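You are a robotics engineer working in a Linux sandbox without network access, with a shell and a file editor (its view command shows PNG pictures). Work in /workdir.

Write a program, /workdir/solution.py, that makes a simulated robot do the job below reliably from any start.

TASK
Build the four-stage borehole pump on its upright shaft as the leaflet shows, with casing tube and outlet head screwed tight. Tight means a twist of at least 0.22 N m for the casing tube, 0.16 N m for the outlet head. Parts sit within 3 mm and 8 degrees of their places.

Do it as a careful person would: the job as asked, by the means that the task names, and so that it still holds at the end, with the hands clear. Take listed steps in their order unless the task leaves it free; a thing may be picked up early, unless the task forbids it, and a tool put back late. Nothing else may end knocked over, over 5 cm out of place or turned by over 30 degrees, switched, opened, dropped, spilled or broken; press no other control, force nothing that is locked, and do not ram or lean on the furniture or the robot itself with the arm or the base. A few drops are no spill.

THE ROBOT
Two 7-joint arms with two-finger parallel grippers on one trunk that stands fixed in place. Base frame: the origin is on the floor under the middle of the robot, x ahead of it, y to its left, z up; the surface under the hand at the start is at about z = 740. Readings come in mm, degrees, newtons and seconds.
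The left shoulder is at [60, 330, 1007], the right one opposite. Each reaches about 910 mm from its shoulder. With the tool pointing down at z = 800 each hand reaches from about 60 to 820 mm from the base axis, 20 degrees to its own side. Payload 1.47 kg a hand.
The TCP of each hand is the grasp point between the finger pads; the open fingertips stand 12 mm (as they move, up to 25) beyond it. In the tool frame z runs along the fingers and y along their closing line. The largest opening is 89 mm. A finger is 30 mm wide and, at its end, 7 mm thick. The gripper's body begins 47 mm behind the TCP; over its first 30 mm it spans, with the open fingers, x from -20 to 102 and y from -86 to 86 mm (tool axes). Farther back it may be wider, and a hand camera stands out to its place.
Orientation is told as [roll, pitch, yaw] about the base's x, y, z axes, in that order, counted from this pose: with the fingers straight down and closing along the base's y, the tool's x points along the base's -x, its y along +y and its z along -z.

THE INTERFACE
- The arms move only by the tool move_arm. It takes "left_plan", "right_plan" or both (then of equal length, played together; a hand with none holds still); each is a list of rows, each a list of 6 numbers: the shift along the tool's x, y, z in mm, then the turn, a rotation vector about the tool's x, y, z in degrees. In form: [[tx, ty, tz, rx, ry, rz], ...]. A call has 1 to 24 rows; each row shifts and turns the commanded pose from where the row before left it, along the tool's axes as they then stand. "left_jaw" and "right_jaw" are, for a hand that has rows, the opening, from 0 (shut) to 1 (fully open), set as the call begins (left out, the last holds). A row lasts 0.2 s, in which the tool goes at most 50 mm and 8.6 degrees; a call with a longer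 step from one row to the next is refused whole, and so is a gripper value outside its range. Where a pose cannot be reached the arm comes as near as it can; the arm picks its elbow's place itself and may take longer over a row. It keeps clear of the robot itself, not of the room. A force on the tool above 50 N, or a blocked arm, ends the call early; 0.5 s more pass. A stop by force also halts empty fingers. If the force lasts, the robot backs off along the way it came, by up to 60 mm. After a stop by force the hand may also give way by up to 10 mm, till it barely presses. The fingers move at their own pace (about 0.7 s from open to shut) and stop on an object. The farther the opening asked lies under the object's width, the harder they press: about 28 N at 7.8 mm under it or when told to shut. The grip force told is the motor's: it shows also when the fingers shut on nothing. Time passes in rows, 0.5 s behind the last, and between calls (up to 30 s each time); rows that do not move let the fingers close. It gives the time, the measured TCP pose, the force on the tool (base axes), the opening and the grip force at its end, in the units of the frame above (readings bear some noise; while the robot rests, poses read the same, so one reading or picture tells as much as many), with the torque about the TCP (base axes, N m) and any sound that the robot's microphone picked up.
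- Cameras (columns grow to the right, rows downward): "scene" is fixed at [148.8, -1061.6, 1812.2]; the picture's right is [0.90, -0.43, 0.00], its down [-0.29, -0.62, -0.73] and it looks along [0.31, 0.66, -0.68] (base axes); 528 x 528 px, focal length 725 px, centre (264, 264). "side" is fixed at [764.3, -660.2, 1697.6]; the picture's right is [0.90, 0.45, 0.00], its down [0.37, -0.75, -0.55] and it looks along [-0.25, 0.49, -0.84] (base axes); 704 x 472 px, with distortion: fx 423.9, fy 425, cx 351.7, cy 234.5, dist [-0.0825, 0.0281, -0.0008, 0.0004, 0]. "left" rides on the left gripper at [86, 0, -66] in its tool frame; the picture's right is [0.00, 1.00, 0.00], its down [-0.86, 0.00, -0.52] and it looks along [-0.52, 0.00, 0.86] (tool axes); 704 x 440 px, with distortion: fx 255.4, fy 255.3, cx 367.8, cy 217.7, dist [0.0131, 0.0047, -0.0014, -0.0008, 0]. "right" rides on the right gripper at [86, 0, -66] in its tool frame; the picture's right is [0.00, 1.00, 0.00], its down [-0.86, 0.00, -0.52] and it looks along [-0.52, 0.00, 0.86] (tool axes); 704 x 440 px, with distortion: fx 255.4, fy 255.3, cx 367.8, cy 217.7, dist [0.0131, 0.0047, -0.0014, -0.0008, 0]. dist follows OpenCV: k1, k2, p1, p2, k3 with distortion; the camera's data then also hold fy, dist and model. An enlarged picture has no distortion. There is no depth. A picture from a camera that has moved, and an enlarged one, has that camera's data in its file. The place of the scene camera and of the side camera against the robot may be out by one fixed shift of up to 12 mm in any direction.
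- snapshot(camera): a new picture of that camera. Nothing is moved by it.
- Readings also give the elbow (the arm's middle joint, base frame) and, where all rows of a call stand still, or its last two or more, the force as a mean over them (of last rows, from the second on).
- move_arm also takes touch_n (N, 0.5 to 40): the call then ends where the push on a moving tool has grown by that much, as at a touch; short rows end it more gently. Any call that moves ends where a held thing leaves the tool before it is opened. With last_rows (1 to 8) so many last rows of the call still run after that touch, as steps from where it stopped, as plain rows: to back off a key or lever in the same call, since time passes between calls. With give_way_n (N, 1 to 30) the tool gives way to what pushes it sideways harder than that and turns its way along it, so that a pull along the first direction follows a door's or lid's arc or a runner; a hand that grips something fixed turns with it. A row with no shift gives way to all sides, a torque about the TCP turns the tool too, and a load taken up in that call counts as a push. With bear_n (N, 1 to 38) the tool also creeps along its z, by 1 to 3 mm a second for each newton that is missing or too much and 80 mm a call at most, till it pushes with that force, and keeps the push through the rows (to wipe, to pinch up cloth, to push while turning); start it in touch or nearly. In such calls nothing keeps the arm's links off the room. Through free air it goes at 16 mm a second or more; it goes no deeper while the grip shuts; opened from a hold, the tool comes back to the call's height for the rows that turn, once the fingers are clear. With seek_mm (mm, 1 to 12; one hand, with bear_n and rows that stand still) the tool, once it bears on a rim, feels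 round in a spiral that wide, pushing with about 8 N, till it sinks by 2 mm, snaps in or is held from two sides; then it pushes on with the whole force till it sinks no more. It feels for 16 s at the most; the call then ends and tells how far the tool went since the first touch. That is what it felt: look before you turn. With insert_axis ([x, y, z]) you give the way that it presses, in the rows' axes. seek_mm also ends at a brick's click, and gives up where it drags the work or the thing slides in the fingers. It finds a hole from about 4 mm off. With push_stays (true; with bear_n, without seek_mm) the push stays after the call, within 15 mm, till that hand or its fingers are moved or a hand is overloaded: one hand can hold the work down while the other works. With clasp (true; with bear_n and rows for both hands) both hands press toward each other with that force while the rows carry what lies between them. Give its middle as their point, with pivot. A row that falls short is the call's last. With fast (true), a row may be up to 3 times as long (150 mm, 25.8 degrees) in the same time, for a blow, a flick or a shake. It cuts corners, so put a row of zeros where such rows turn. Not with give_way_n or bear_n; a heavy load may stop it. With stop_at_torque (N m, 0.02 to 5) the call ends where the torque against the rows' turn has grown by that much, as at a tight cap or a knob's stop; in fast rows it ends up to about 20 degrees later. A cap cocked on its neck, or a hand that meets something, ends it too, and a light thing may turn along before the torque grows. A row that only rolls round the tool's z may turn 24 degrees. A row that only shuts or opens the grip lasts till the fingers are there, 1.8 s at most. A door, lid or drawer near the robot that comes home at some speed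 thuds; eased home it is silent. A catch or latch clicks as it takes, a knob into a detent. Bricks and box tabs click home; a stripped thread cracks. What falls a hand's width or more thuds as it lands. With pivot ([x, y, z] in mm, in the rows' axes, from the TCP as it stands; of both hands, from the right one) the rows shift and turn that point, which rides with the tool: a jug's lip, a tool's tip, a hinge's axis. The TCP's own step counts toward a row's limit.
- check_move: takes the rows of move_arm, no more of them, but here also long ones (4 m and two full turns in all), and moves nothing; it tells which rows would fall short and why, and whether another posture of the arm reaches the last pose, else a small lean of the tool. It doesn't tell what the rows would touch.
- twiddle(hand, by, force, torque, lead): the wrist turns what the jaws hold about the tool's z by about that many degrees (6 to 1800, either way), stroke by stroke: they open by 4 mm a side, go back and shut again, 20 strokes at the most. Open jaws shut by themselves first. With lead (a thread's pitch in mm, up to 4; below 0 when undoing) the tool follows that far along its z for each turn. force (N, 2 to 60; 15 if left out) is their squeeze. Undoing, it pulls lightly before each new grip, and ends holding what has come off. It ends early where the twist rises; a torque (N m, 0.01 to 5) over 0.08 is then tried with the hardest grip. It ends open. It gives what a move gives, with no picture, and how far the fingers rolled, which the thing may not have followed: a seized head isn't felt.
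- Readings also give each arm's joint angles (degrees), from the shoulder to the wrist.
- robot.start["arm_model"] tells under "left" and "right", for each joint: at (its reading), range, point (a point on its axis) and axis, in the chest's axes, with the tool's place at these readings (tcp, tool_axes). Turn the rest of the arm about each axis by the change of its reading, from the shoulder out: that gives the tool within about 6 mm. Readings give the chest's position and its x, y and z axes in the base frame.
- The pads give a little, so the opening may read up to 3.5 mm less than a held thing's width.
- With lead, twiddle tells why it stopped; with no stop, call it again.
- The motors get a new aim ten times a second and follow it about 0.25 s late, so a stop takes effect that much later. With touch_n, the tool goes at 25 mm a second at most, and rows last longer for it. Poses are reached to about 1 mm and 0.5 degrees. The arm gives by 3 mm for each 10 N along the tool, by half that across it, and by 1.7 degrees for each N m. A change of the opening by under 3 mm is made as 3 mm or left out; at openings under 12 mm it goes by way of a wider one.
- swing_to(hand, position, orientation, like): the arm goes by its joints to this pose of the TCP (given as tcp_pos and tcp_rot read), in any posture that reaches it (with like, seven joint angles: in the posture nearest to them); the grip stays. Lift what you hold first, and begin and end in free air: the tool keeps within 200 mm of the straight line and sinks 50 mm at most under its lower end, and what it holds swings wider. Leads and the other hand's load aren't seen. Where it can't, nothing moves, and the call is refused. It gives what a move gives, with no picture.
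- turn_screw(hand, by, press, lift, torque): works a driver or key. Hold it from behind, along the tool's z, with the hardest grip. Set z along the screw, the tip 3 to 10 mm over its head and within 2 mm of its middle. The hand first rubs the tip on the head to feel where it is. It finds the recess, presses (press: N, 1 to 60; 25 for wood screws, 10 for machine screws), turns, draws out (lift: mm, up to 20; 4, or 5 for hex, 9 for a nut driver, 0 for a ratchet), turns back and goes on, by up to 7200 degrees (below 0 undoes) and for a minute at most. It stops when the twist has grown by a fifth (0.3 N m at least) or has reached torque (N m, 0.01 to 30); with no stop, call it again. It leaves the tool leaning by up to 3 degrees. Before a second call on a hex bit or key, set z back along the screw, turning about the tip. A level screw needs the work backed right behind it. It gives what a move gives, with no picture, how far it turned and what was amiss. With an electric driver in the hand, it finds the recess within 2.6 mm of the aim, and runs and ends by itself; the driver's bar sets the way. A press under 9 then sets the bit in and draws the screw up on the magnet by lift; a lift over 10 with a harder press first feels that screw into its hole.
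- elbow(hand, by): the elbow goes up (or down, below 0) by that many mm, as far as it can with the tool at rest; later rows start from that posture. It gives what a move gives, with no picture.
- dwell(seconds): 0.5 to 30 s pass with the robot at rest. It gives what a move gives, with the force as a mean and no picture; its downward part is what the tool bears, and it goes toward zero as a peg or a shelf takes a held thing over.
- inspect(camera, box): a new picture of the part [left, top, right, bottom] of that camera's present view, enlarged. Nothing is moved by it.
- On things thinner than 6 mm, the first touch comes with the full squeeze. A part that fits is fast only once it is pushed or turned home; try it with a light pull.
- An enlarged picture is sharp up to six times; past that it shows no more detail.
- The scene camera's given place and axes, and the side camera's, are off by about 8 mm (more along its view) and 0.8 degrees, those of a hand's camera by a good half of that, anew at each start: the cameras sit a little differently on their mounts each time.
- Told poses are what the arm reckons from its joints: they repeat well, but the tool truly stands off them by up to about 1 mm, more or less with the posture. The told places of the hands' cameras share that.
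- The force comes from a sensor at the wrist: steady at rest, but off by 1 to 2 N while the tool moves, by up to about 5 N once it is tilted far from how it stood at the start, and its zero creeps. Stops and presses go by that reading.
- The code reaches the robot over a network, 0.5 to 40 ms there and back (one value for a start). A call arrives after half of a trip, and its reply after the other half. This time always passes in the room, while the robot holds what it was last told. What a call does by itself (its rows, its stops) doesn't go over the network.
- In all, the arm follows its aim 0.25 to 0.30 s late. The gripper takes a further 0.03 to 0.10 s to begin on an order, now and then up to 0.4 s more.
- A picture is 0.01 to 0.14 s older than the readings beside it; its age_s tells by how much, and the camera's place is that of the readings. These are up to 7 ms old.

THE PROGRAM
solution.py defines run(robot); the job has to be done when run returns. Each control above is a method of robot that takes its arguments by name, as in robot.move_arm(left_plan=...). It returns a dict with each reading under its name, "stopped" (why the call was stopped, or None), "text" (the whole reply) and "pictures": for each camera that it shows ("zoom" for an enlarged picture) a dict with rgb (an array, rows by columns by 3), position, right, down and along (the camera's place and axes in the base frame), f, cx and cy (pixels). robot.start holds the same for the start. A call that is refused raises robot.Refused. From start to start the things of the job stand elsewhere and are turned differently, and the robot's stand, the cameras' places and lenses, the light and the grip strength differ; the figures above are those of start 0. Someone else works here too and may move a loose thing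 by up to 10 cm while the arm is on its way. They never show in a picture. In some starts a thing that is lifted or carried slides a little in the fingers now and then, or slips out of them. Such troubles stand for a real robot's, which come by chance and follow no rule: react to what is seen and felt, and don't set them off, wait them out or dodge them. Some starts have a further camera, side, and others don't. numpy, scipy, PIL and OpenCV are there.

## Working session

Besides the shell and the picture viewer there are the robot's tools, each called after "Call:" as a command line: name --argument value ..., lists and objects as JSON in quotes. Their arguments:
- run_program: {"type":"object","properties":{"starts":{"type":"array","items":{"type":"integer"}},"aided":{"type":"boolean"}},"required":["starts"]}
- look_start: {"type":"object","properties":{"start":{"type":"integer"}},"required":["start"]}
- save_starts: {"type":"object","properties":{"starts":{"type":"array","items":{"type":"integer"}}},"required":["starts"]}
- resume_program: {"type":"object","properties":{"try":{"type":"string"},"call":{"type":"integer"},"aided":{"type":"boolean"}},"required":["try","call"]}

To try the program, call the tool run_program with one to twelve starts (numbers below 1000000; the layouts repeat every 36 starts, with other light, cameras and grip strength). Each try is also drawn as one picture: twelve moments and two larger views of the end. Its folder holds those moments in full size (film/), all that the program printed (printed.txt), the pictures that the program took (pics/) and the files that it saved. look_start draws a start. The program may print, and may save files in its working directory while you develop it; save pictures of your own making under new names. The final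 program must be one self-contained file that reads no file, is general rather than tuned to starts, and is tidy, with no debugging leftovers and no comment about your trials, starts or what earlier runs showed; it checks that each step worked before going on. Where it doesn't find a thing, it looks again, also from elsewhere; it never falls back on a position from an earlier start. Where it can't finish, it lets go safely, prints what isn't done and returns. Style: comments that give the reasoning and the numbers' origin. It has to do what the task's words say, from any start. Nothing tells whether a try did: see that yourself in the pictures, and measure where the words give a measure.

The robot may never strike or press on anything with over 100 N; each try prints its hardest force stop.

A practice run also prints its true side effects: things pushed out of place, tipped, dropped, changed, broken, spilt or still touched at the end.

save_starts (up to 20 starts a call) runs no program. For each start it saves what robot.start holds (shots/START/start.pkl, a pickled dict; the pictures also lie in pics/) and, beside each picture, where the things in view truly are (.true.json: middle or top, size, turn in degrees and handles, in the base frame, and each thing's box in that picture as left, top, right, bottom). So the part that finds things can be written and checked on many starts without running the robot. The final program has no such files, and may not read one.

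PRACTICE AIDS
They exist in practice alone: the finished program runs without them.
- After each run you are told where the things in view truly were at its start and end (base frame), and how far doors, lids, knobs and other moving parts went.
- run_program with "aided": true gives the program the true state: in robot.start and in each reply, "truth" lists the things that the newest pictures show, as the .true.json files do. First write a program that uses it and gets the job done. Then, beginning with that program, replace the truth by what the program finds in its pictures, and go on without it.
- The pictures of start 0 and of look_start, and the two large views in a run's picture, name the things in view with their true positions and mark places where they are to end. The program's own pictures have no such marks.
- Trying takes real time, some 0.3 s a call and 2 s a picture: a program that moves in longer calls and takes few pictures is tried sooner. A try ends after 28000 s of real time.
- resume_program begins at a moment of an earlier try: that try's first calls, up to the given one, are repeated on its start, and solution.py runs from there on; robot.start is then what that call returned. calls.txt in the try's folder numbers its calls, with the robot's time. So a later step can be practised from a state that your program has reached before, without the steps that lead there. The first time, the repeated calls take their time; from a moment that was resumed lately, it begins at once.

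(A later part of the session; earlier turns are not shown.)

Call:
run_program --starts '[106,95,81,87,96,75,84,72,74,77,78,94]'

```text
start 106: the program ran to its end; ended at 1349 s after 557 calls; force stops 0; side effects: none; picture: runs/069_start106/film.png
truly, at the start (base frame, mm): strainer ring middle [667.0, 279.0, 753.0], turned -9.0 degrees; thrust spacer middle [781.0, 123.0, 746.0], turned 36.0 degrees; stage cup middle [419.0, 117.0, 748.0], turned -162.0 degrees; stage impeller middle [666.0, 78.0, 750.0], turned -108.0 degrees; stage diffuser middle [712.0, -140.0, 746.0], turned 84.0 degrees; stage cup middle [521.0, 295.0, 748.0], turned 106.0 degrees; stage impeller middle [398.0, -242.0, 750.0], turned -74.0 degrees; stage diffuser middle [754.0, -267.0, 746.0], turned -18.0 degrees; stage cup middle [525.0, 75.0, 748.0], turned 125.0 degrees; stage impeller middle [461.0, -308.0, 750.0], turned -80.0 degrees; stage diffuser middle [567.0, -293.0, 746.0], turned 82.0 degrees; stage cup middle [787.0, 40.0, 748.0], turned 75.0 degrees; stage impeller middle [733.0, -384.0, 750.0], turned 148.0 degrees; stage diffuser middle [430.0, -114.0, 746.0], turned 105.0 degrees; bearing sleeve middle [679.0, -212.0, 745.0], turned -171.0 degrees; bearing spider middle [827.0, 288.0, 749.0], turned 171.0 degrees
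truly, at the end (base frame, mm): strainer ring middle [615.0, -61.0, 775.0], turned -39.0 degrees; thrust spacer middle [615.0, -60.0, 794.0], turned 5.0 degrees; stage cup middle [615.0, -61.0, 871.0], turned -168.0 degrees; stage impeller middle [615.0, -60.0, 833.0], turned -148.0 degrees; stage diffuser middle [615.0, -61.0, 860.0], turned 103.0 degrees; stage cup middle [615.0, -60.0, 805.0], turned 97.0 degrees; stage impeller middle [615.0, -60.0, 877.0], turned -28.0 degrees; stage diffuser middle [615.0, -61.0, 838.0], turned 4.0 degrees; stage cup middle [615.0, -61.0, 849.0], turned 119.0 degrees; stage impeller middle [615.0, -60.0, 811.0], turned -29.0 degrees; stage diffuser middle [615.0, -60.0, 816.0], turned 114.0 degrees; stage cup middle [615.0, -60.0, 827.0], turned 47.0 degrees; stage impeller middle [615.0, -60.0, 855.0], turned -148.0 degrees; stage diffuser middle [615.0, -61.0, 882.0], turned 133.0 degrees; bearing sleeve middle [616.0, -61.0, 893.0], turned -149.0 degrees; bearing spider middle [615.0, -61.0, 894.0], turned 156.0 degrees
fit the stage impeller: it is not where it was
The head finds no thread, so the tube is upside down
The pump is built; casing tube and outlet head are tight.

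start 95: the program ran to its end; ended at 1275 s after 513 calls; force stops 0; side effects: none; picture: runs/069_start95/film.png
truly, at the start (base frame, mm): strainer ring middle [753.0, 47.0, 753.0], turned -143.0 degrees; thrust spacer middle [842.0, 112.0, 746.0], turned -178.0 degrees; stage cup middle [734.0, -64.0, 748.0], turned -146.0 degrees; stage impeller middle [622.0, -140.0, 750.0], turned -17.0 degrees; stage diffuser middle [594.0, -329.0, 746.0], turned 24.0 degrees; stage cup middle [649.0, 388.0, 748.0], turned 68.0 degrees; stage impeller middle [905.0, -272.0, 750.0], turned -92.0 degrees; stage diffuser middle [449.0, -288.0, 746.0], turned -106.0 degrees; stage cup middle [568.0, 337.0, 748.0], turned 94.0 degrees; stage impeller middle [555.0, -230.0, 750.0], turned 43.0 degrees; stage diffuser middle [521.0, -46.0, 746.0], turned 72.0 degrees; stage cup middle [559.0, 135.0, 748.0], turned -30.0 degrees; stage impeller middle [762.0, -208.0, 750.0], turned 56.0 degrees; stage diffuser middle [741.0, -295.0, 746.0], turned 103.0 degrees; bearing sleeve middle [522.0, 237.0, 745.0], turned 58.0 degrees; bearing spider middle [378.0, 166.0, 749.0], turned 9.0 degrees
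truly, at the end (base frame, mm): strainer ring middle [615.0, -10.0, 775.0], turned -123.0 degrees; thrust spacer middle [615.0, -11.0, 794.0], turned 151.0 degrees; stage cup middle [615.0, -10.0, 805.0], turned -126.0 degrees; stage impeller middle [615.0, -10.0, 833.0], turned 33.0 degrees; stage diffuser middle [615.0, -10.0, 860.0], turned 86.0 degrees; stage cup middle [615.0, -10.0, 849.0], turned 56.0 degrees; stage impeller middle [615.0, -10.0, 877.0], turned -87.0 degrees; stage diffuser middle [615.0, -10.0, 816.0], turned -86.0 degrees; stage cup middle [615.0, -11.0, 871.0], turned 117.0 degrees; stage impeller middle [615.0, -10.0, 811.0], turned 90.0 degrees; stage diffuser middle [615.0, -11.0, 882.0], turned 117.0 degrees; stage cup middle [615.0, -10.0, 827.0], turned -36.0 degrees; stage impeller middle [615.0, -10.0, 855.0], turned 98.0 degrees; stage diffuser middle [615.0, -10.0, 838.0], turned 143.0 degrees; bearing sleeve middle [615.0, -11.0, 893.0], turned 27.0 degrees; bearing spider middle [615.0, -10.0, 894.0], turned 26.0 degrees
The head finds no thread, so the tube is upside down
The pump is built; casing tube and outlet head are tight.

start 81: the program ran to its end; ended at 1563 s after 724 calls; force stops 0; side effects: none; picture: runs/069_start81/film.png
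truly, at the start (base frame, mm): strainer ring middle [589.0, 345.0, 753.0], turned -94.0 degrees; thrust spacer middle [790.0, 166.0, 746.0], turned 65.0 degrees; stage cup middle [403.0, -28.0, 748.0], turned 146.0 degrees; stage impeller middle [628.0, 23.0, 750.0], turned -78.0 degrees; stage diffuser middle [370.0, -334.0, 746.0], turned 130.0 degrees; stage cup middle [742.0, -130.0, 748.0], turned -97.0 degrees; stage impeller middle [795.0, -359.0, 750.0], turned -18.0 degrees; stage diffuser middle [507.0, -424.0, 746.0], turned 176.0 degrees; stage cup middle [679.0, 376.0, 748.0], turned 59.0 degrees; stage impeller middle [539.0, -151.0, 750.0], turned 87.0 degrees; stage diffuser middle [573.0, -228.0, 746.0], turned 1.0 degrees; stage cup middle [603.0, 205.0, 748.0], turned -66.0 degrees; stage impeller middle [652.0, -376.0, 750.0], turned -47.0 degrees; stage diffuser middle [747.0, -5.0, 746.0], turned -36.0 degrees; bearing sleeve middle [680.0, -140.0, 745.0], turned 111.0 degrees; bearing spider middle [656.0, 99.0, 749.0], turned -23.0 degrees
truly, at the end (base frame, mm): strainer ring middle [566.0, -60.0, 775.0], turned -135.0 degrees; thrust spacer middle [565.0, -60.0, 794.0], turned 32.0 degrees; stage cup middle [565.0, -60.0, 871.0], turned 167.0 degrees; stage impeller middle [565.0, -60.0, 855.0], turned -90.0 degrees; stage diffuser middle [565.0, -59.0, 860.0], turned 130.0 degrees; stage cup middle [565.0, -60.0, 849.0], turned -117.0 degrees; stage impeller middle [565.0, -60.0, 811.0], turned 30.0 degrees; stage diffuser middle [565.0, -60.0, 882.0], turned -103.0 degrees; stage cup middle [565.0, -60.0, 827.0], turned 10.0 degrees; stage impeller middle [565.0, -60.0, 833.0], turned 90.0 degrees; stage diffuser middle [565.0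, -60.0, 838.0], turned 11.0 degrees; stage cup middle [565.0, -60.0, 805.0], turned -95.0 degrees; stage impeller middle [565.0, -60.0, 877.0], turned -30.0 degrees; stage diffuser middle [566.0, -60.0, 816.0], turned -56.0 degrees; bearing sleeve middle [565.0, -60.0, 893.0], turned 110.0 degrees; bearing spider middle [565.0, -60.0, 894.0], turned -22.0 degrees
fit the strainer ring: the pump's base is not found
fit the strainer ring: the pump's base is not found
fit the thrust spacer: it is not where it was
The head finds no thread, so the tube is upside down
The pump is built; casing tube and outlet head are tight.

start 87: the program ran to its end; ended at 1276 s after 515 calls; force stops 0; side effects: none; picture: runs/069_start87/film.png
truly, at the start (base frame, mm): strainer ring middle [763.0, -9.0, 753.0], turned 35.0 degrees; thrust spacer middle [502.0, -243.0, 746.0], turned 31.0 degrees; stage cup middle [510.0, 153.0, 748.0], turned -168.0 degrees; stage impeller middle [388.0, 20.0, 750.0], turned -33.0 degrees; stage diffuser middle [756.0, -104.0, 746.0], turned -153.0 degrees; stage cup middle [442.0, -94.0, 748.0], turned -25.0 degrees; stage impeller middle [741.0, -225.0, 750.0], turned -120.0 degrees; stage diffuser middle [640.0, -246.0, 746.0], turned 125.0 degrees; stage cup middle [696.0, 109.0, 748.0], turned -160.0 degrees; stage impeller middle [323.0, -212.0, 750.0], turned -22.0 degrees; stage diffuser middle [532.0, -509.0, 746.0], turned 97.0 degrees; stage cup middle [556.0, 229.0, 748.0], turned 94.0 degrees; stage impeller middle [402.0, -321.0, 750.0], turned 45.0 degrees; stage diffuser middle [572.0, -383.0, 746.0], turned 69.0 degrees; bearing sleeve middle [787.0, 154.0, 745.0], turned -168.0 degrees; bearing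 spider middle [598.0, 43.0, 749.0], turned 55.0 degrees
truly, at the end (base frame, mm): strainer ring middle [565.0, -111.0, 775.0], turned 35.0 degrees; thrust spacer middle [565.0, -110.0, 794.0], turned 40.0 degrees; stage cup middle [565.0, -110.0, 849.0], turned 176.0 degrees; stage impeller middle [565.0, -110.0, 877.0], turned -83.0 degrees; stage diffuser middle [565.0, -110.0, 816.0], turned -143.0 degrees; stage cup middle [565.0, -110.0, 871.0], turned -3.0 degrees; stage impeller middle [565.0, -110.0, 833.0], turned -88.0 degrees; stage diffuser middle [566.0, -110.0, 838.0], turned 147.0 degrees; stage cup middle [565.0, -110.0, 805.0], turned -180.0 degrees; stage impeller middle [565.0, -110.0, 855.0], turned 32.0 degrees; stage diffuser middle [565.0, -110.0, 882.0], turned 147.0 degrees; stage cup middle [565.0, -110.0, 827.0], turned 66.0 degrees; stage impeller middle [565.0, -110.0, 811.0], turned 90.0 degrees; stage diffuser middle [565.0, -110.0, 860.0], turned 103.0 degrees; bearing sleeve middle [565.0, -110.0, 893.0], turned 176.0 degrees; bearing spider middle [565.0, -110.0, 894.0], turned 87.0 degrees
The head finds no thread, so the tube is upside down
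The pump is built; casing tube and outlet head are tight.

start 96: the program ran to its end; ended at 825 s after 428 calls; force stops 0; side effects: none; picture: runs/069_start96/film.png
truly, at the start (base frame, mm): strainer ring middle [677.0, 9.0, 753.0], turned -175.0 degrees; thrust spacer middle [658.0, -173.0, 746.0], turned 106.0 degrees; stage cup middle [450.0, -66.0, 748.0], turned 129.0 degrees; stage impeller middle [755.0, -247.0, 750.0], turned 175.0 degrees; stage diffuser middle [482.0, -348.0, 746.0], turned -19.0 degrees; stage cup middle [575.0, 248.0, 748.0], turned 178.0 degrees; stage impeller middle [574.0, -459.0, 750.0], turned 130.0 degrees; stage diffuser middle [847.0, -343.0, 746.0], turned 103.0 degrees; stage cup middle [570.0, 27.0, 748.0], turned 133.0 degrees; stage impeller middle [711.0, -180.0, 750.0], turned -72.0 degrees; stage diffuser middle [688.0, -84.0, 746.0], turned 32.0 degrees; stage cup middle [542.0, 133.0, 748.0], turned -119.0 degrees; stage impeller middle [414.0, -232.0, 750.0], turned -36.0 degrees; stage diffuser middle [436.0, -516.0, 746.0], turned -177.0 degrees; bearing sleeve middle [477.0, 24.0, 745.0], turned 71.0 degrees; bearing spider middle [761.0, 41.0, 749.0], turned 0.0 degrees
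truly, at the end (base frame, mm): strainer ring middle [566.0, -110.0, 775.0], turned 175.0 degrees; thrust spacer middle [565.0, -110.0, 794.0], turned 116.0 degrees; stage cup middle [565.0, -111.0, 871.0], turned 130.0 degrees; stage impeller middle [565.0, -110.0, 811.0], turned -151.0 degrees; stage diffuser middle [565.0, -110.0, 838.0], turned -10.0 degrees; stage cup middle [565.0, -110.0, 805.0], turned 178.0 degrees; stage impeller middle [565.0, -110.0, 877.0], turned -150.0 degrees; stage diffuser middle [565.0, -110.0, 816.0], turned 143.0 degrees; stage cup middle [565.0, -111.0, 849.0], turned 133.0 degrees; stage impeller middle [565.0, -110.0, 833.0], turned -90.0 degrees; stage diffuser middle [565.0, -111.0, 860.0], turned 23.0 degrees; stage cup middle [565.0, -110.0, 827.0], turned -139.0 degrees; stage impeller middle [565.0, -110.0, 855.0], turned -30.0 degrees; stage diffuser middle [565.0, -110.0, 881.0], turned -88.0 degrees; bearing sleeve middle [565.0, -110.0, 893.0], turned 72.0 degrees; bearing spider middle [565.0, -110.0, 894.0], turned -20.0 degrees
The pump is built; casing tube and outlet head are tight.

start 75: the program ran to its end; ended at 990 s after 510 calls; force stops 0; side effects: none; picture: runs/069_start75/film.png
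truly, at the start (base frame, mm): strainer ring middle [351.0, 223.0, 753.0], turned -139.0 degrees; thrust spacer middle [496.0, 77.0, 746.0], turned -161.0 degrees; stage cup middle [765.0, 254.0, 748.0], turned 66.0 degrees; stage impeller middle [480.0, -34.0, 750.0], turned 76.0 degrees; stage diffuser middle [529.0, -113.0, 746.0], turned 26.0 degrees; stage cup middle [534.0, 435.0, 748.0], turned 6.0 degrees; stage impeller middle [870.0, -147.0, 750.0], turned 151.0 degrees; stage diffuser middle [382.0, -206.0, 746.0], turned -86.0 degrees; stage cup middle [429.0, 107.0, 748.0], turned 34.0 degrees; stage impeller middle [320.0, 17.0, 750.0], turned 147.0 degrees; stage diffuser middle [596.0, -3.0, 746.0], turned -131.0 degrees; stage cup middle [641.0, 245.0, 748.0], turned -52.0 degrees; stage impeller middle [401.0, 1.0, 750.0], turned 52.0 degrees; stage diffuser middle [817.0, -257.0, 746.0], turned 136.0 degrees; bearing sleeve middle [737.0, 155.0, 745.0], turned -37.0 degrees; bearing spider middle [667.0, 104.0, 749.0], turned -68.0 degrees
truly, at the end (base frame, mm): strainer ring middle [565.0, 90.0, 775.0], turned -161.0 degrees; thrust spacer middle [566.0, 90.0, 794.0], turned 180.0 degrees; stage cup middle [566.0, 90.0, 805.0], turned 66.0 degrees; stage impeller middle [565.0, 90.0, 811.0], turned 91.0 degrees; stage diffuser middle [565.0, 90.0, 838.0], turned 36.0 degrees; stage cup middle [565.0, 89.0, 871.0], turned 6.0 degrees; stage impeller middle [565.0, 90.0, 833.0], turned -151.0 degrees; stage diffuser middle [565.0, 89.0, 860.0], turned -45.0 degrees; stage cup middle [566.0, 90.0, 849.0], turned 25.0 degrees; stage impeller middle [565.0, 90.0, 877.0], turned 150.0 degrees; stage diffuser middle [566.0, 90.0, 882.0],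 turned -131.0 degrees; stage cup middle [566.0, 90.0, 827.0], turned -83.0 degrees; stage impeller middle [565.0, 90.0, 855.0], turned 30.0 degrees; stage diffuser middle [566.0, 89.0, 816.0], turned 156.0 degrees; bearing sleeve middle [565.0, 90.0, 893.0], turned -40.0 degrees; bearing spider middle [566.0, 90.0, 894.0], turned -29.0 degrees
fit the strainer ring: it is not where it was
fit the poppet: it slipped out of the fingers
The pump is built; casing tube and outlet head are tight.

start 84: the program ran to its end; ended at 1657 s after 776 calls; force stops 0; side effects: none; picture: runs/069_start84/film.png
truly, at the start (base frame, mm): strainer ring middle [772.0, 382.0, 753.0], turned 140.0 degrees; thrust spacer middle [526.0, -157.0, 746.0], turned 102.0 degrees; stage cup middle [544.0, 420.0, 748.0], turned -180.0 degrees; stage impeller middle [585.0, 128.0, 750.0], turned 128.0 degrees; stage diffuser middle [815.0, -113.0, 746.0], turned -2.0 degrees; stage cup middle [638.0, -49.0, 748.0], turned -118.0 degrees; stage impeller middle [718.0, 68.0, 750.0], turned -88.0 degrees; stage diffuser middle [463.0, -259.0, 746.0], turned 130.0 degrees; stage cup middle [690.0, 284.0, 748.0], turned -166.0 degrees; stage impeller middle [471.0, -49.0, 750.0], turned -111.0 degrees; stage diffuser middle [798.0, -30.0, 746.0], turned -21.0 degrees; stage cup middle [464.0, 279.0, 748.0], turned -94.0 degrees; stage impeller middle [546.0, -217.0, 750.0], turned -154.0 degrees; stage diffuser middle [726.0, -197.0, 746.0], turned 81.0 degrees; bearing sleeve middle [618.0, 198.0, 745.0], turned -56.0 degrees; bearing spider middle [451.0, 103.0, 749.0], turned -75.0 degrees
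truly, at the end (base frame, mm): strainer ring middle [615.0, 40.0, 775.0], turned 130.0 degrees; thrust spacer middle [615.0, 40.0, 794.0], turned 122.0 degrees; stage cup middle [616.0, 40.0, 849.0], turned 154.0 degrees; stage impeller middle [615.0, 40.0, 833.0], turned 91.0 degrees; stage diffuser middle [615.0, 40.0, 838.0], turned 10.0 degrees; stage cup middle [615.0, 40.0, 805.0], turned -118.0 degrees; stage impeller middle [615.0, 40.0, 855.0], turned -89.0 degrees; stage diffuser middle [616.0, 40.0, 860.0], turned 164.0 degrees; stage cup middle [615.0, 40.0, 827.0], turned 176.0 degrees; stage impeller middle [615.0, 40.0, 877.0], turned -87.0 degrees; stage diffuser middle [615.0, 40.0, 816.0], turned 10.0 degrees; stage cup middle [616.0, 40.0, 871.0], turned 105.0 degrees; stage impeller middle [615.0, 40.0, 811.0], turned -149.0 degrees; stage diffuser middle [616.0, 40.0, 882.0], turned 72.0 degrees; bearing sleeve middle [615.0, 40.0, 893.0], turned -61.0 degrees; bearing spider middle [615.0, 40.0, 894.0], turned -89.0 degrees
fit the stage cup: it slipped out of the fingers
fit the stage impeller: it is not where it was
fit the stage cup: it slipped out of the fingers
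fit the stage cup: it slipped out of the fingers
fit the stage diffuser: it slipped out of the fingers
The head finds no thread, so the tube is upside down
fit the casing tube: it slipped out of the fingers
fit the casing tube: it slipped out of the fingers
The pump is built; casing tube and outlet head are tight.

start 72: the program ran to its end; ended at 895 s after 458 calls; force stops 0; side effects: none; picture: runs/069_start72/film.png
truly, at the start (base frame, mm): strainer ring middle [465.0, -4.0, 753.0], turned -54.0 degrees; thrust spacer middle [765.0, 145.0, 746.0], turned -2.0 degrees; stage cup middle [673.0, -111.0, 748.0], turned 96.0 degrees; stage impeller middle [682.0, -193.0, 750.0], turned 100.0 degrees; stage diffuser middle [410.0, -97.0, 746.0], turned 165.0 degrees; stage cup middle [636.0, 167.0, 748.0], turned -103.0 degrees; stage impeller middle [660.0, -33.0, 750.0], turned 37.0 degrees; stage diffuser middle [787.0, -405.0, 746.0], turned -4.0 degrees; stage cup middle [337.0, 139.0, 748.0], turned 57.0 degrees; stage impeller middle [500.0, -272.0, 750.0], turned 70.0 degrees; stage diffuser middle [770.0, -204.0, 746.0], turned 54.0 degrees; stage cup middle [665.0, 263.0, 748.0], turned -99.0 degrees; stage impeller middle [367.0, -234.0, 750.0], turned 150.0 degrees; stage diffuser middle [554.0, -163.0, 746.0], turned -37.0 degrees; bearing sleeve middle [457.0, 84.0, 745.0], turned -76.0 degrees; bearing spider middle [718.0, 350.0, 749.0], turned -159.0 degrees
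truly, at the end (base frame, mm): strainer ring middle [566.0, -60.0, 775.0], turned -54.0 degrees; thrust spacer middle [565.0, -61.0, 794.0], turned -32.0 degrees; stage cup middle [565.0, -60.0, 827.0], turned 97.0 degrees; stage impeller middle [565.0, -60.0, 833.0], turned 150.0 degrees; stage diffuser middle [566.0, -60.0, 881.0], turned 176.0 degrees; stage cup middle [565.0, -60.0, 805.0], turned -101.0 degrees; stage impeller middle [565.0, -60.0, 855.0], turned 32.0 degrees; stage diffuser middle [566.0, -60.0, 816.0], turned 17.0 degrees; stage cup middle [565.0, -60.0, 871.0], turned 28.0 degrees; stage impeller middle [565.0, -60.0, 811.0], turned 90.0 degrees; stage diffuser middle [566.0, -60.0, 838.0], turned 55.0 degrees; stage cup middle [565.0, -60.0, 849.0], turned -127.0 degrees; stage impeller middle [565.0, -60.0, 877.0], turned 151.0 degrees; stage diffuser middle [565.0, -60.0, 860.0], turned -45.0 degrees; bearing sleeve middle [565.0, -60.0, 893.0], turned -86.0 degrees; bearing spider middle [565.0, -60.0, 894.0], turned 174.0 degrees
fit the stage cup: it is not where it was
The pump is built; casing tube and outlet head are tight.

start 74: the program ran to its end; ended at 1204 s after 527 calls; force stops 0; side effects: none; picture: runs/069_start74/film.png
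truly, at the start (base frame, mm): strainer ring middle [703.0, 2.0, 753.0], turned -7.0 degrees; thrust spacer middle [724.0, 221.0, 746.0], turned -120.0 degrees; stage cup middle [553.0, 355.0, 748.0], turned 84.0 degrees; stage impeller middle [344.0, 46.0, 750.0], turned -34.0 degrees; stage diffuser middle [397.0, -114.0, 746.0], turned 97.0 degrees; stage cup middle [360.0, 263.0, 748.0], turned 50.0 degrees; stage impeller middle [741.0, 119.0, 750.0], turned 130.0 degrees; stage diffuser middle [761.0, -216.0, 746.0], turned 152.0 degrees; stage cup middle [464.0, 147.0, 748.0], turned -35.0 degrees; stage impeller middle [697.0, -135.0, 750.0], turned -169.0 degrees; stage diffuser middle [499.0, -3.0, 746.0], turned -21.0 degrees; stage cup middle [611.0, 445.0, 748.0], turned -101.0 degrees; stage impeller middle [781.0, -27.0, 750.0], turned 53.0 degrees; stage diffuser middle [596.0, -25.0, 746.0], turned -138.0 degrees; bearing sleeve middle [638.0, 114.0, 745.0], turned -147.0 degrees; bearing spider middle [749.0, 404.0, 749.0], turned 97.0 degrees
truly, at the end (base frame, mm): strainer ring middle [566.0, 90.0, 775.0], turned -18.0 degrees; thrust spacer middle [566.0, 89.0, 794.0], turned -141.0 degrees; stage cup middle [565.0, 90.0, 871.0], turned 55.0 degrees; stage impeller middle [565.0, 90.0, 877.0], turned -30.0 degrees; stage diffuser middle [566.0, 90.0, 882.0], turned 128.0 degrees; stage cup middle [565.0, 90.0, 805.0], turned 30.0 degrees; stage impeller middle [565.0, 90.0, 833.0], turned 151.0 degrees; stage diffuser middle [565.0, 90.0, 816.0], turned -178.0 degrees; stage cup middle [565.0, 90.0, 827.0], turned -36.0 degrees; stage impeller middle [565.0, 90.0, 855.0], turned -150.0 degrees; stage diffuser middle [565.0, 91.0,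 860.0], turned -11.0 degrees; stage cup middle [565.0, 91.0, 849.0], turned -140.0 degrees; stage impeller middle [565.0, 90.0, 811.0], turned 91.0 degrees; stage diffuser middle [565.0, 90.0, 838.0], turned -138.0 degrees; bearing sleeve middle [566.0, 90.0, 893.0], turned -136.0 degrees; bearing spider middle [565.0, 90.0, 894.0], turned 77.0 degrees
The head finds no thread, so the tube is upside down
The pump is built; casing tube and outlet head are tight.

start 77: the program ran to its end; ended at 821 s after 438 calls; force stops 0; side effects: none; picture: runs/069_start77/film.png
truly, at the start (base frame, mm): strainer ring middle [685.0, 22.0, 753.0], turned -135.0 degrees; thrust spacer middle [485.0, 95.0, 746.0], turned -67.0 degrees; stage cup middle [650.0, 202.0, 748.0], turned -91.0 degrees; stage impeller middle [445.0, 149.0, 750.0], turned 14.0 degrees; stage diffuser middle [872.0, -261.0, 746.0], turned 178.0 degrees; stage cup middle [351.0, -19.0, 748.0], turned 121.0 degrees; stage impeller middle [461.0, 11.0, 750.0], turned 114.0 degrees; stage diffuser middle [737.0, -214.0, 746.0], turned -120.0 degrees; stage cup middle [682.0, 110.0, 748.0], turned 4.0 degrees; stage impeller middle [550.0, -49.0, 750.0], turned -153.0 degrees; stage diffuser middle [665.0, -69.0, 746.0], turned -101.0 degrees; stage cup middle [838.0, 336.0, 748.0], turned -172.0 degrees; stage impeller middle [375.0, 107.0, 750.0], turned 0.0 degrees; stage diffuser middle [435.0, -176.0, 746.0], turned -88.0 degrees; bearing sleeve middle [735.0, 310.0, 745.0], turned -156.0 degrees; bearing spider middle [469.0, 353.0, 749.0], turned -178.0 degrees
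truly, at the end (base frame, mm): strainer ring middle [565.0, 41.0, 775.0], turned -115.0 degrees; thrust spacer middle [565.0, 40.0, 794.0], turned -66.0 degrees; stage cup middle [566.0, 40.0, 827.0], turned -99.0 degrees; stage impeller middle [565.0, 40.0, 833.0], turned 31.0 degrees; stage diffuser middle [565.0, 40.0, 838.0], turned -130.0 degrees; stage cup middle [565.0, 40.0, 871.0], turned 172.0 degrees; stage impeller middle [565.0, 40.0, 877.0], turned 150.0 degrees; stage diffuser middle [565.0, 40.0, 860.0], turned -99.0 degrees; stage cup middle [565.0, 40.0, 849.0], turned 6.0 degrees; stage impeller middle [565.0, 40.0, 811.0], turned -150.0 degrees; stage diffuser middle [566.0, 40.0, 816.0], turned -93.0 degrees; stage cup middle [565.0, 40.0, 805.0], turned 148.0 degrees; stage impeller middle [565.0, 40.0, 855.0], turned -29.0 degrees; stage diffuser middle [565.0, 40.0, 882.0], turned -77.0 degrees; bearing sleeve middle [565.0, 40.0, 893.0], turned -175.0 degrees; bearing spider middle [565.0, 40.0, 894.0], turned 167.0 degrees
The pump is built; casing tube and outlet head are tight.

start 78: the program ran to its end; ended at 1192 s after 518 calls; force stops 0; side effects: none; picture: runs/069_start78/film.png
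truly, at the start (base frame, mm): strainer ring middle [646.0, 156.0, 753.0], turned 6.0 degrees; thrust spacer middle [470.0, -175.0, 746.0], turned 81.0 degrees; stage cup middle [668.0, 14.0, 748.0], turned 115.0 degrees; stage impeller middle [511.0, 132.0, 750.0], turned -152.0 degrees; stage diffuser middle [580.0, -295.0, 746.0], turned 27.0 degrees; stage cup middle [765.0, -135.0, 748.0], turned -17.0 degrees; stage impeller middle [760.0, -22.0, 750.0], turned -29.0 degrees; stage diffuser middle [782.0, -390.0, 746.0], turned -103.0 degrees; stage cup middle [462.0, 230.0, 748.0], turned 15.0 degrees; stage impeller middle [547.0, -161.0, 750.0], turned 163.0 degrees; stage diffuser middle [370.0, -182.0, 746.0], turned 152.0 degrees; stage cup middle [748.0, 299.0, 748.0], turned -57.0 degrees; stage impeller middle [447.0, -224.0, 750.0], turned 88.0 degrees; stage diffuser middle [688.0, -251.0, 746.0], turned -122.0 degrees; bearing sleeve middle [714.0, 105.0, 745.0], turned 19.0 degrees; bearing spider middle [623.0, 279.0, 749.0], turned -61.0 degrees
truly, at the end (base frame, mm): strainer ring middle [566.0, -60.0, 775.0], turned -14.0 degrees; thrust spacer middle [565.0, -60.0, 794.0], turned 60.0 degrees; stage cup middle [565.0, -60.0, 871.0], turned 117.0 degrees; stage impeller middle [565.0, -60.0, 877.0], turned 151.0 degrees; stage diffuser middle [565.0, -60.0, 816.0], turned 58.0 degrees; stage cup middle [565.0, -60.0, 805.0], turned 3.0 degrees; stage impeller middle [565.0, -60.0, 811.0], turned 90.0 degrees; stage diffuser middle [564.0, -60.0, 838.0], turned -82.0 degrees; stage cup middle [564.0, -60.0, 827.0], turned -5.0 degrees; stage impeller middle [565.0, -60.0, 833.0], turned 150.0 degrees; stage diffuser middle [565.0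, -60.0, 882.0], turned 176.0 degrees; stage cup middle [565.0, -60.0, 849.0], turned -96.0 degrees; stage impeller middle [565.0, -60.0, 855.0], turned 91.0 degrees; stage diffuser middle [564.0, -60.0, 860.0], turned -99.0 degrees; bearing sleeve middle [565.0, -60.0, 893.0], turned 24.0 degrees; bearing spider middle [565.0, -60.0, 894.0], turned -34.0 degrees
The head finds no thread, so the tube is upside down
The pump is built; casing tube and outlet head are tight.

start 94: the program ran to its end; ended at 2734 s after 1129 calls; force stops 0; side effects: none; picture: runs/069_start94/film.png
truly, at the start (base frame, mm): strainer ring middle [473.0, 194.0, 753.0], turned 139.0 degrees; thrust spacer middle [480.0, -33.0, 746.0], turned 73.0 degrees; stage cup middle [567.0, 215.0, 748.0], turned 110.0 degrees; stage impeller middle [513.0, 89.0, 750.0], turned 165.0 degrees; stage diffuser middle [441.0, -144.0, 746.0], turned -90.0 degrees; stage cup middle [773.0, -71.0, 748.0], turned -22.0 degrees; stage impeller middle [710.0, 51.0, 750.0], turned -146.0 degrees; stage diffuser middle [440.0, -229.0, 746.0], turned 108.0 degrees; stage cup middle [621.0, 319.0, 748.0], turned 76.0 degrees; stage impeller middle [804.0, 9.0, 750.0], turned 79.0 degrees; stage diffuser middle [532.0, -129.0, 746.0], turned -90.0 degrees; stage cup middle [495.0, 302.0, 748.0], turned -110.0 degrees; stage impeller middle [507.0, -371.0, 750.0], turned 27.0 degrees; stage diffuser middle [641.0, -66.0, 746.0], turned 121.0 degrees; bearing sleeve middle [826.0, 217.0, 745.0], turned 114.0 degrees; bearing spider middle [578.0, 424.0, 749.0], turned 109.0 degrees
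truly, at the end (base frame, mm): strainer ring middle [616.0, 40.0, 775.0], turned 119.0 degrees; thrust spacer middle [615.0, 40.0, 794.0], turned 73.0 degrees; stage cup middle [615.0, 40.0, 827.0], turned 89.0 degrees; stage impeller middle [615.0, 40.0, 855.0], turned 152.0 degrees; stage diffuser middle [615.0, 39.0, 881.0], turned -57.0 degrees; stage cup middle [615.0, 40.0, 805.0], turned -3.0 degrees; stage impeller middle [615.0, 40.0, 833.0], turned -151.0 degrees; stage diffuser middle [615.0, 39.0, 838.0], turned 129.0 degrees; stage cup middle [615.0, 40.0, 849.0], turned 47.0 degrees; stage impeller middle [615.0, 40.0, 811.0], turned 30.0 degrees; stage diffuser middle [616.0, 39.0, 860.0], turned -80.0 degrees; stage cup middle [615.0, 40.0, 871.0], turned -130.0 degrees; stage impeller middle [615.0, 40.0, 877.0], turned 30.0 degrees; stage diffuser middle [615.0, 40.0, 816.0], turned 131.0 degrees; bearing sleeve middle [616.0, 40.0, 893.0], turned 91.0 degrees; bearing spider middle [615.0, 39.0, 894.0], turned 62.0 degrees
fit the stage cup: it is not where it was
The head finds no thread, so the tube is upside down
take off the casing tube: it does not come off
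fit the casing tube: it is not found
The head finds no thread, so the tube is upside down
take off the casing tube: it does not come off
The head finds no thread, so the tube is upside down
take off the casing tube: it slipped out of the fingers
The head finds no thread, so the tube is upside down
take off the casing tube: it slipped out of the fingers
The pump is built; casing tube and outlet head are tight.
```

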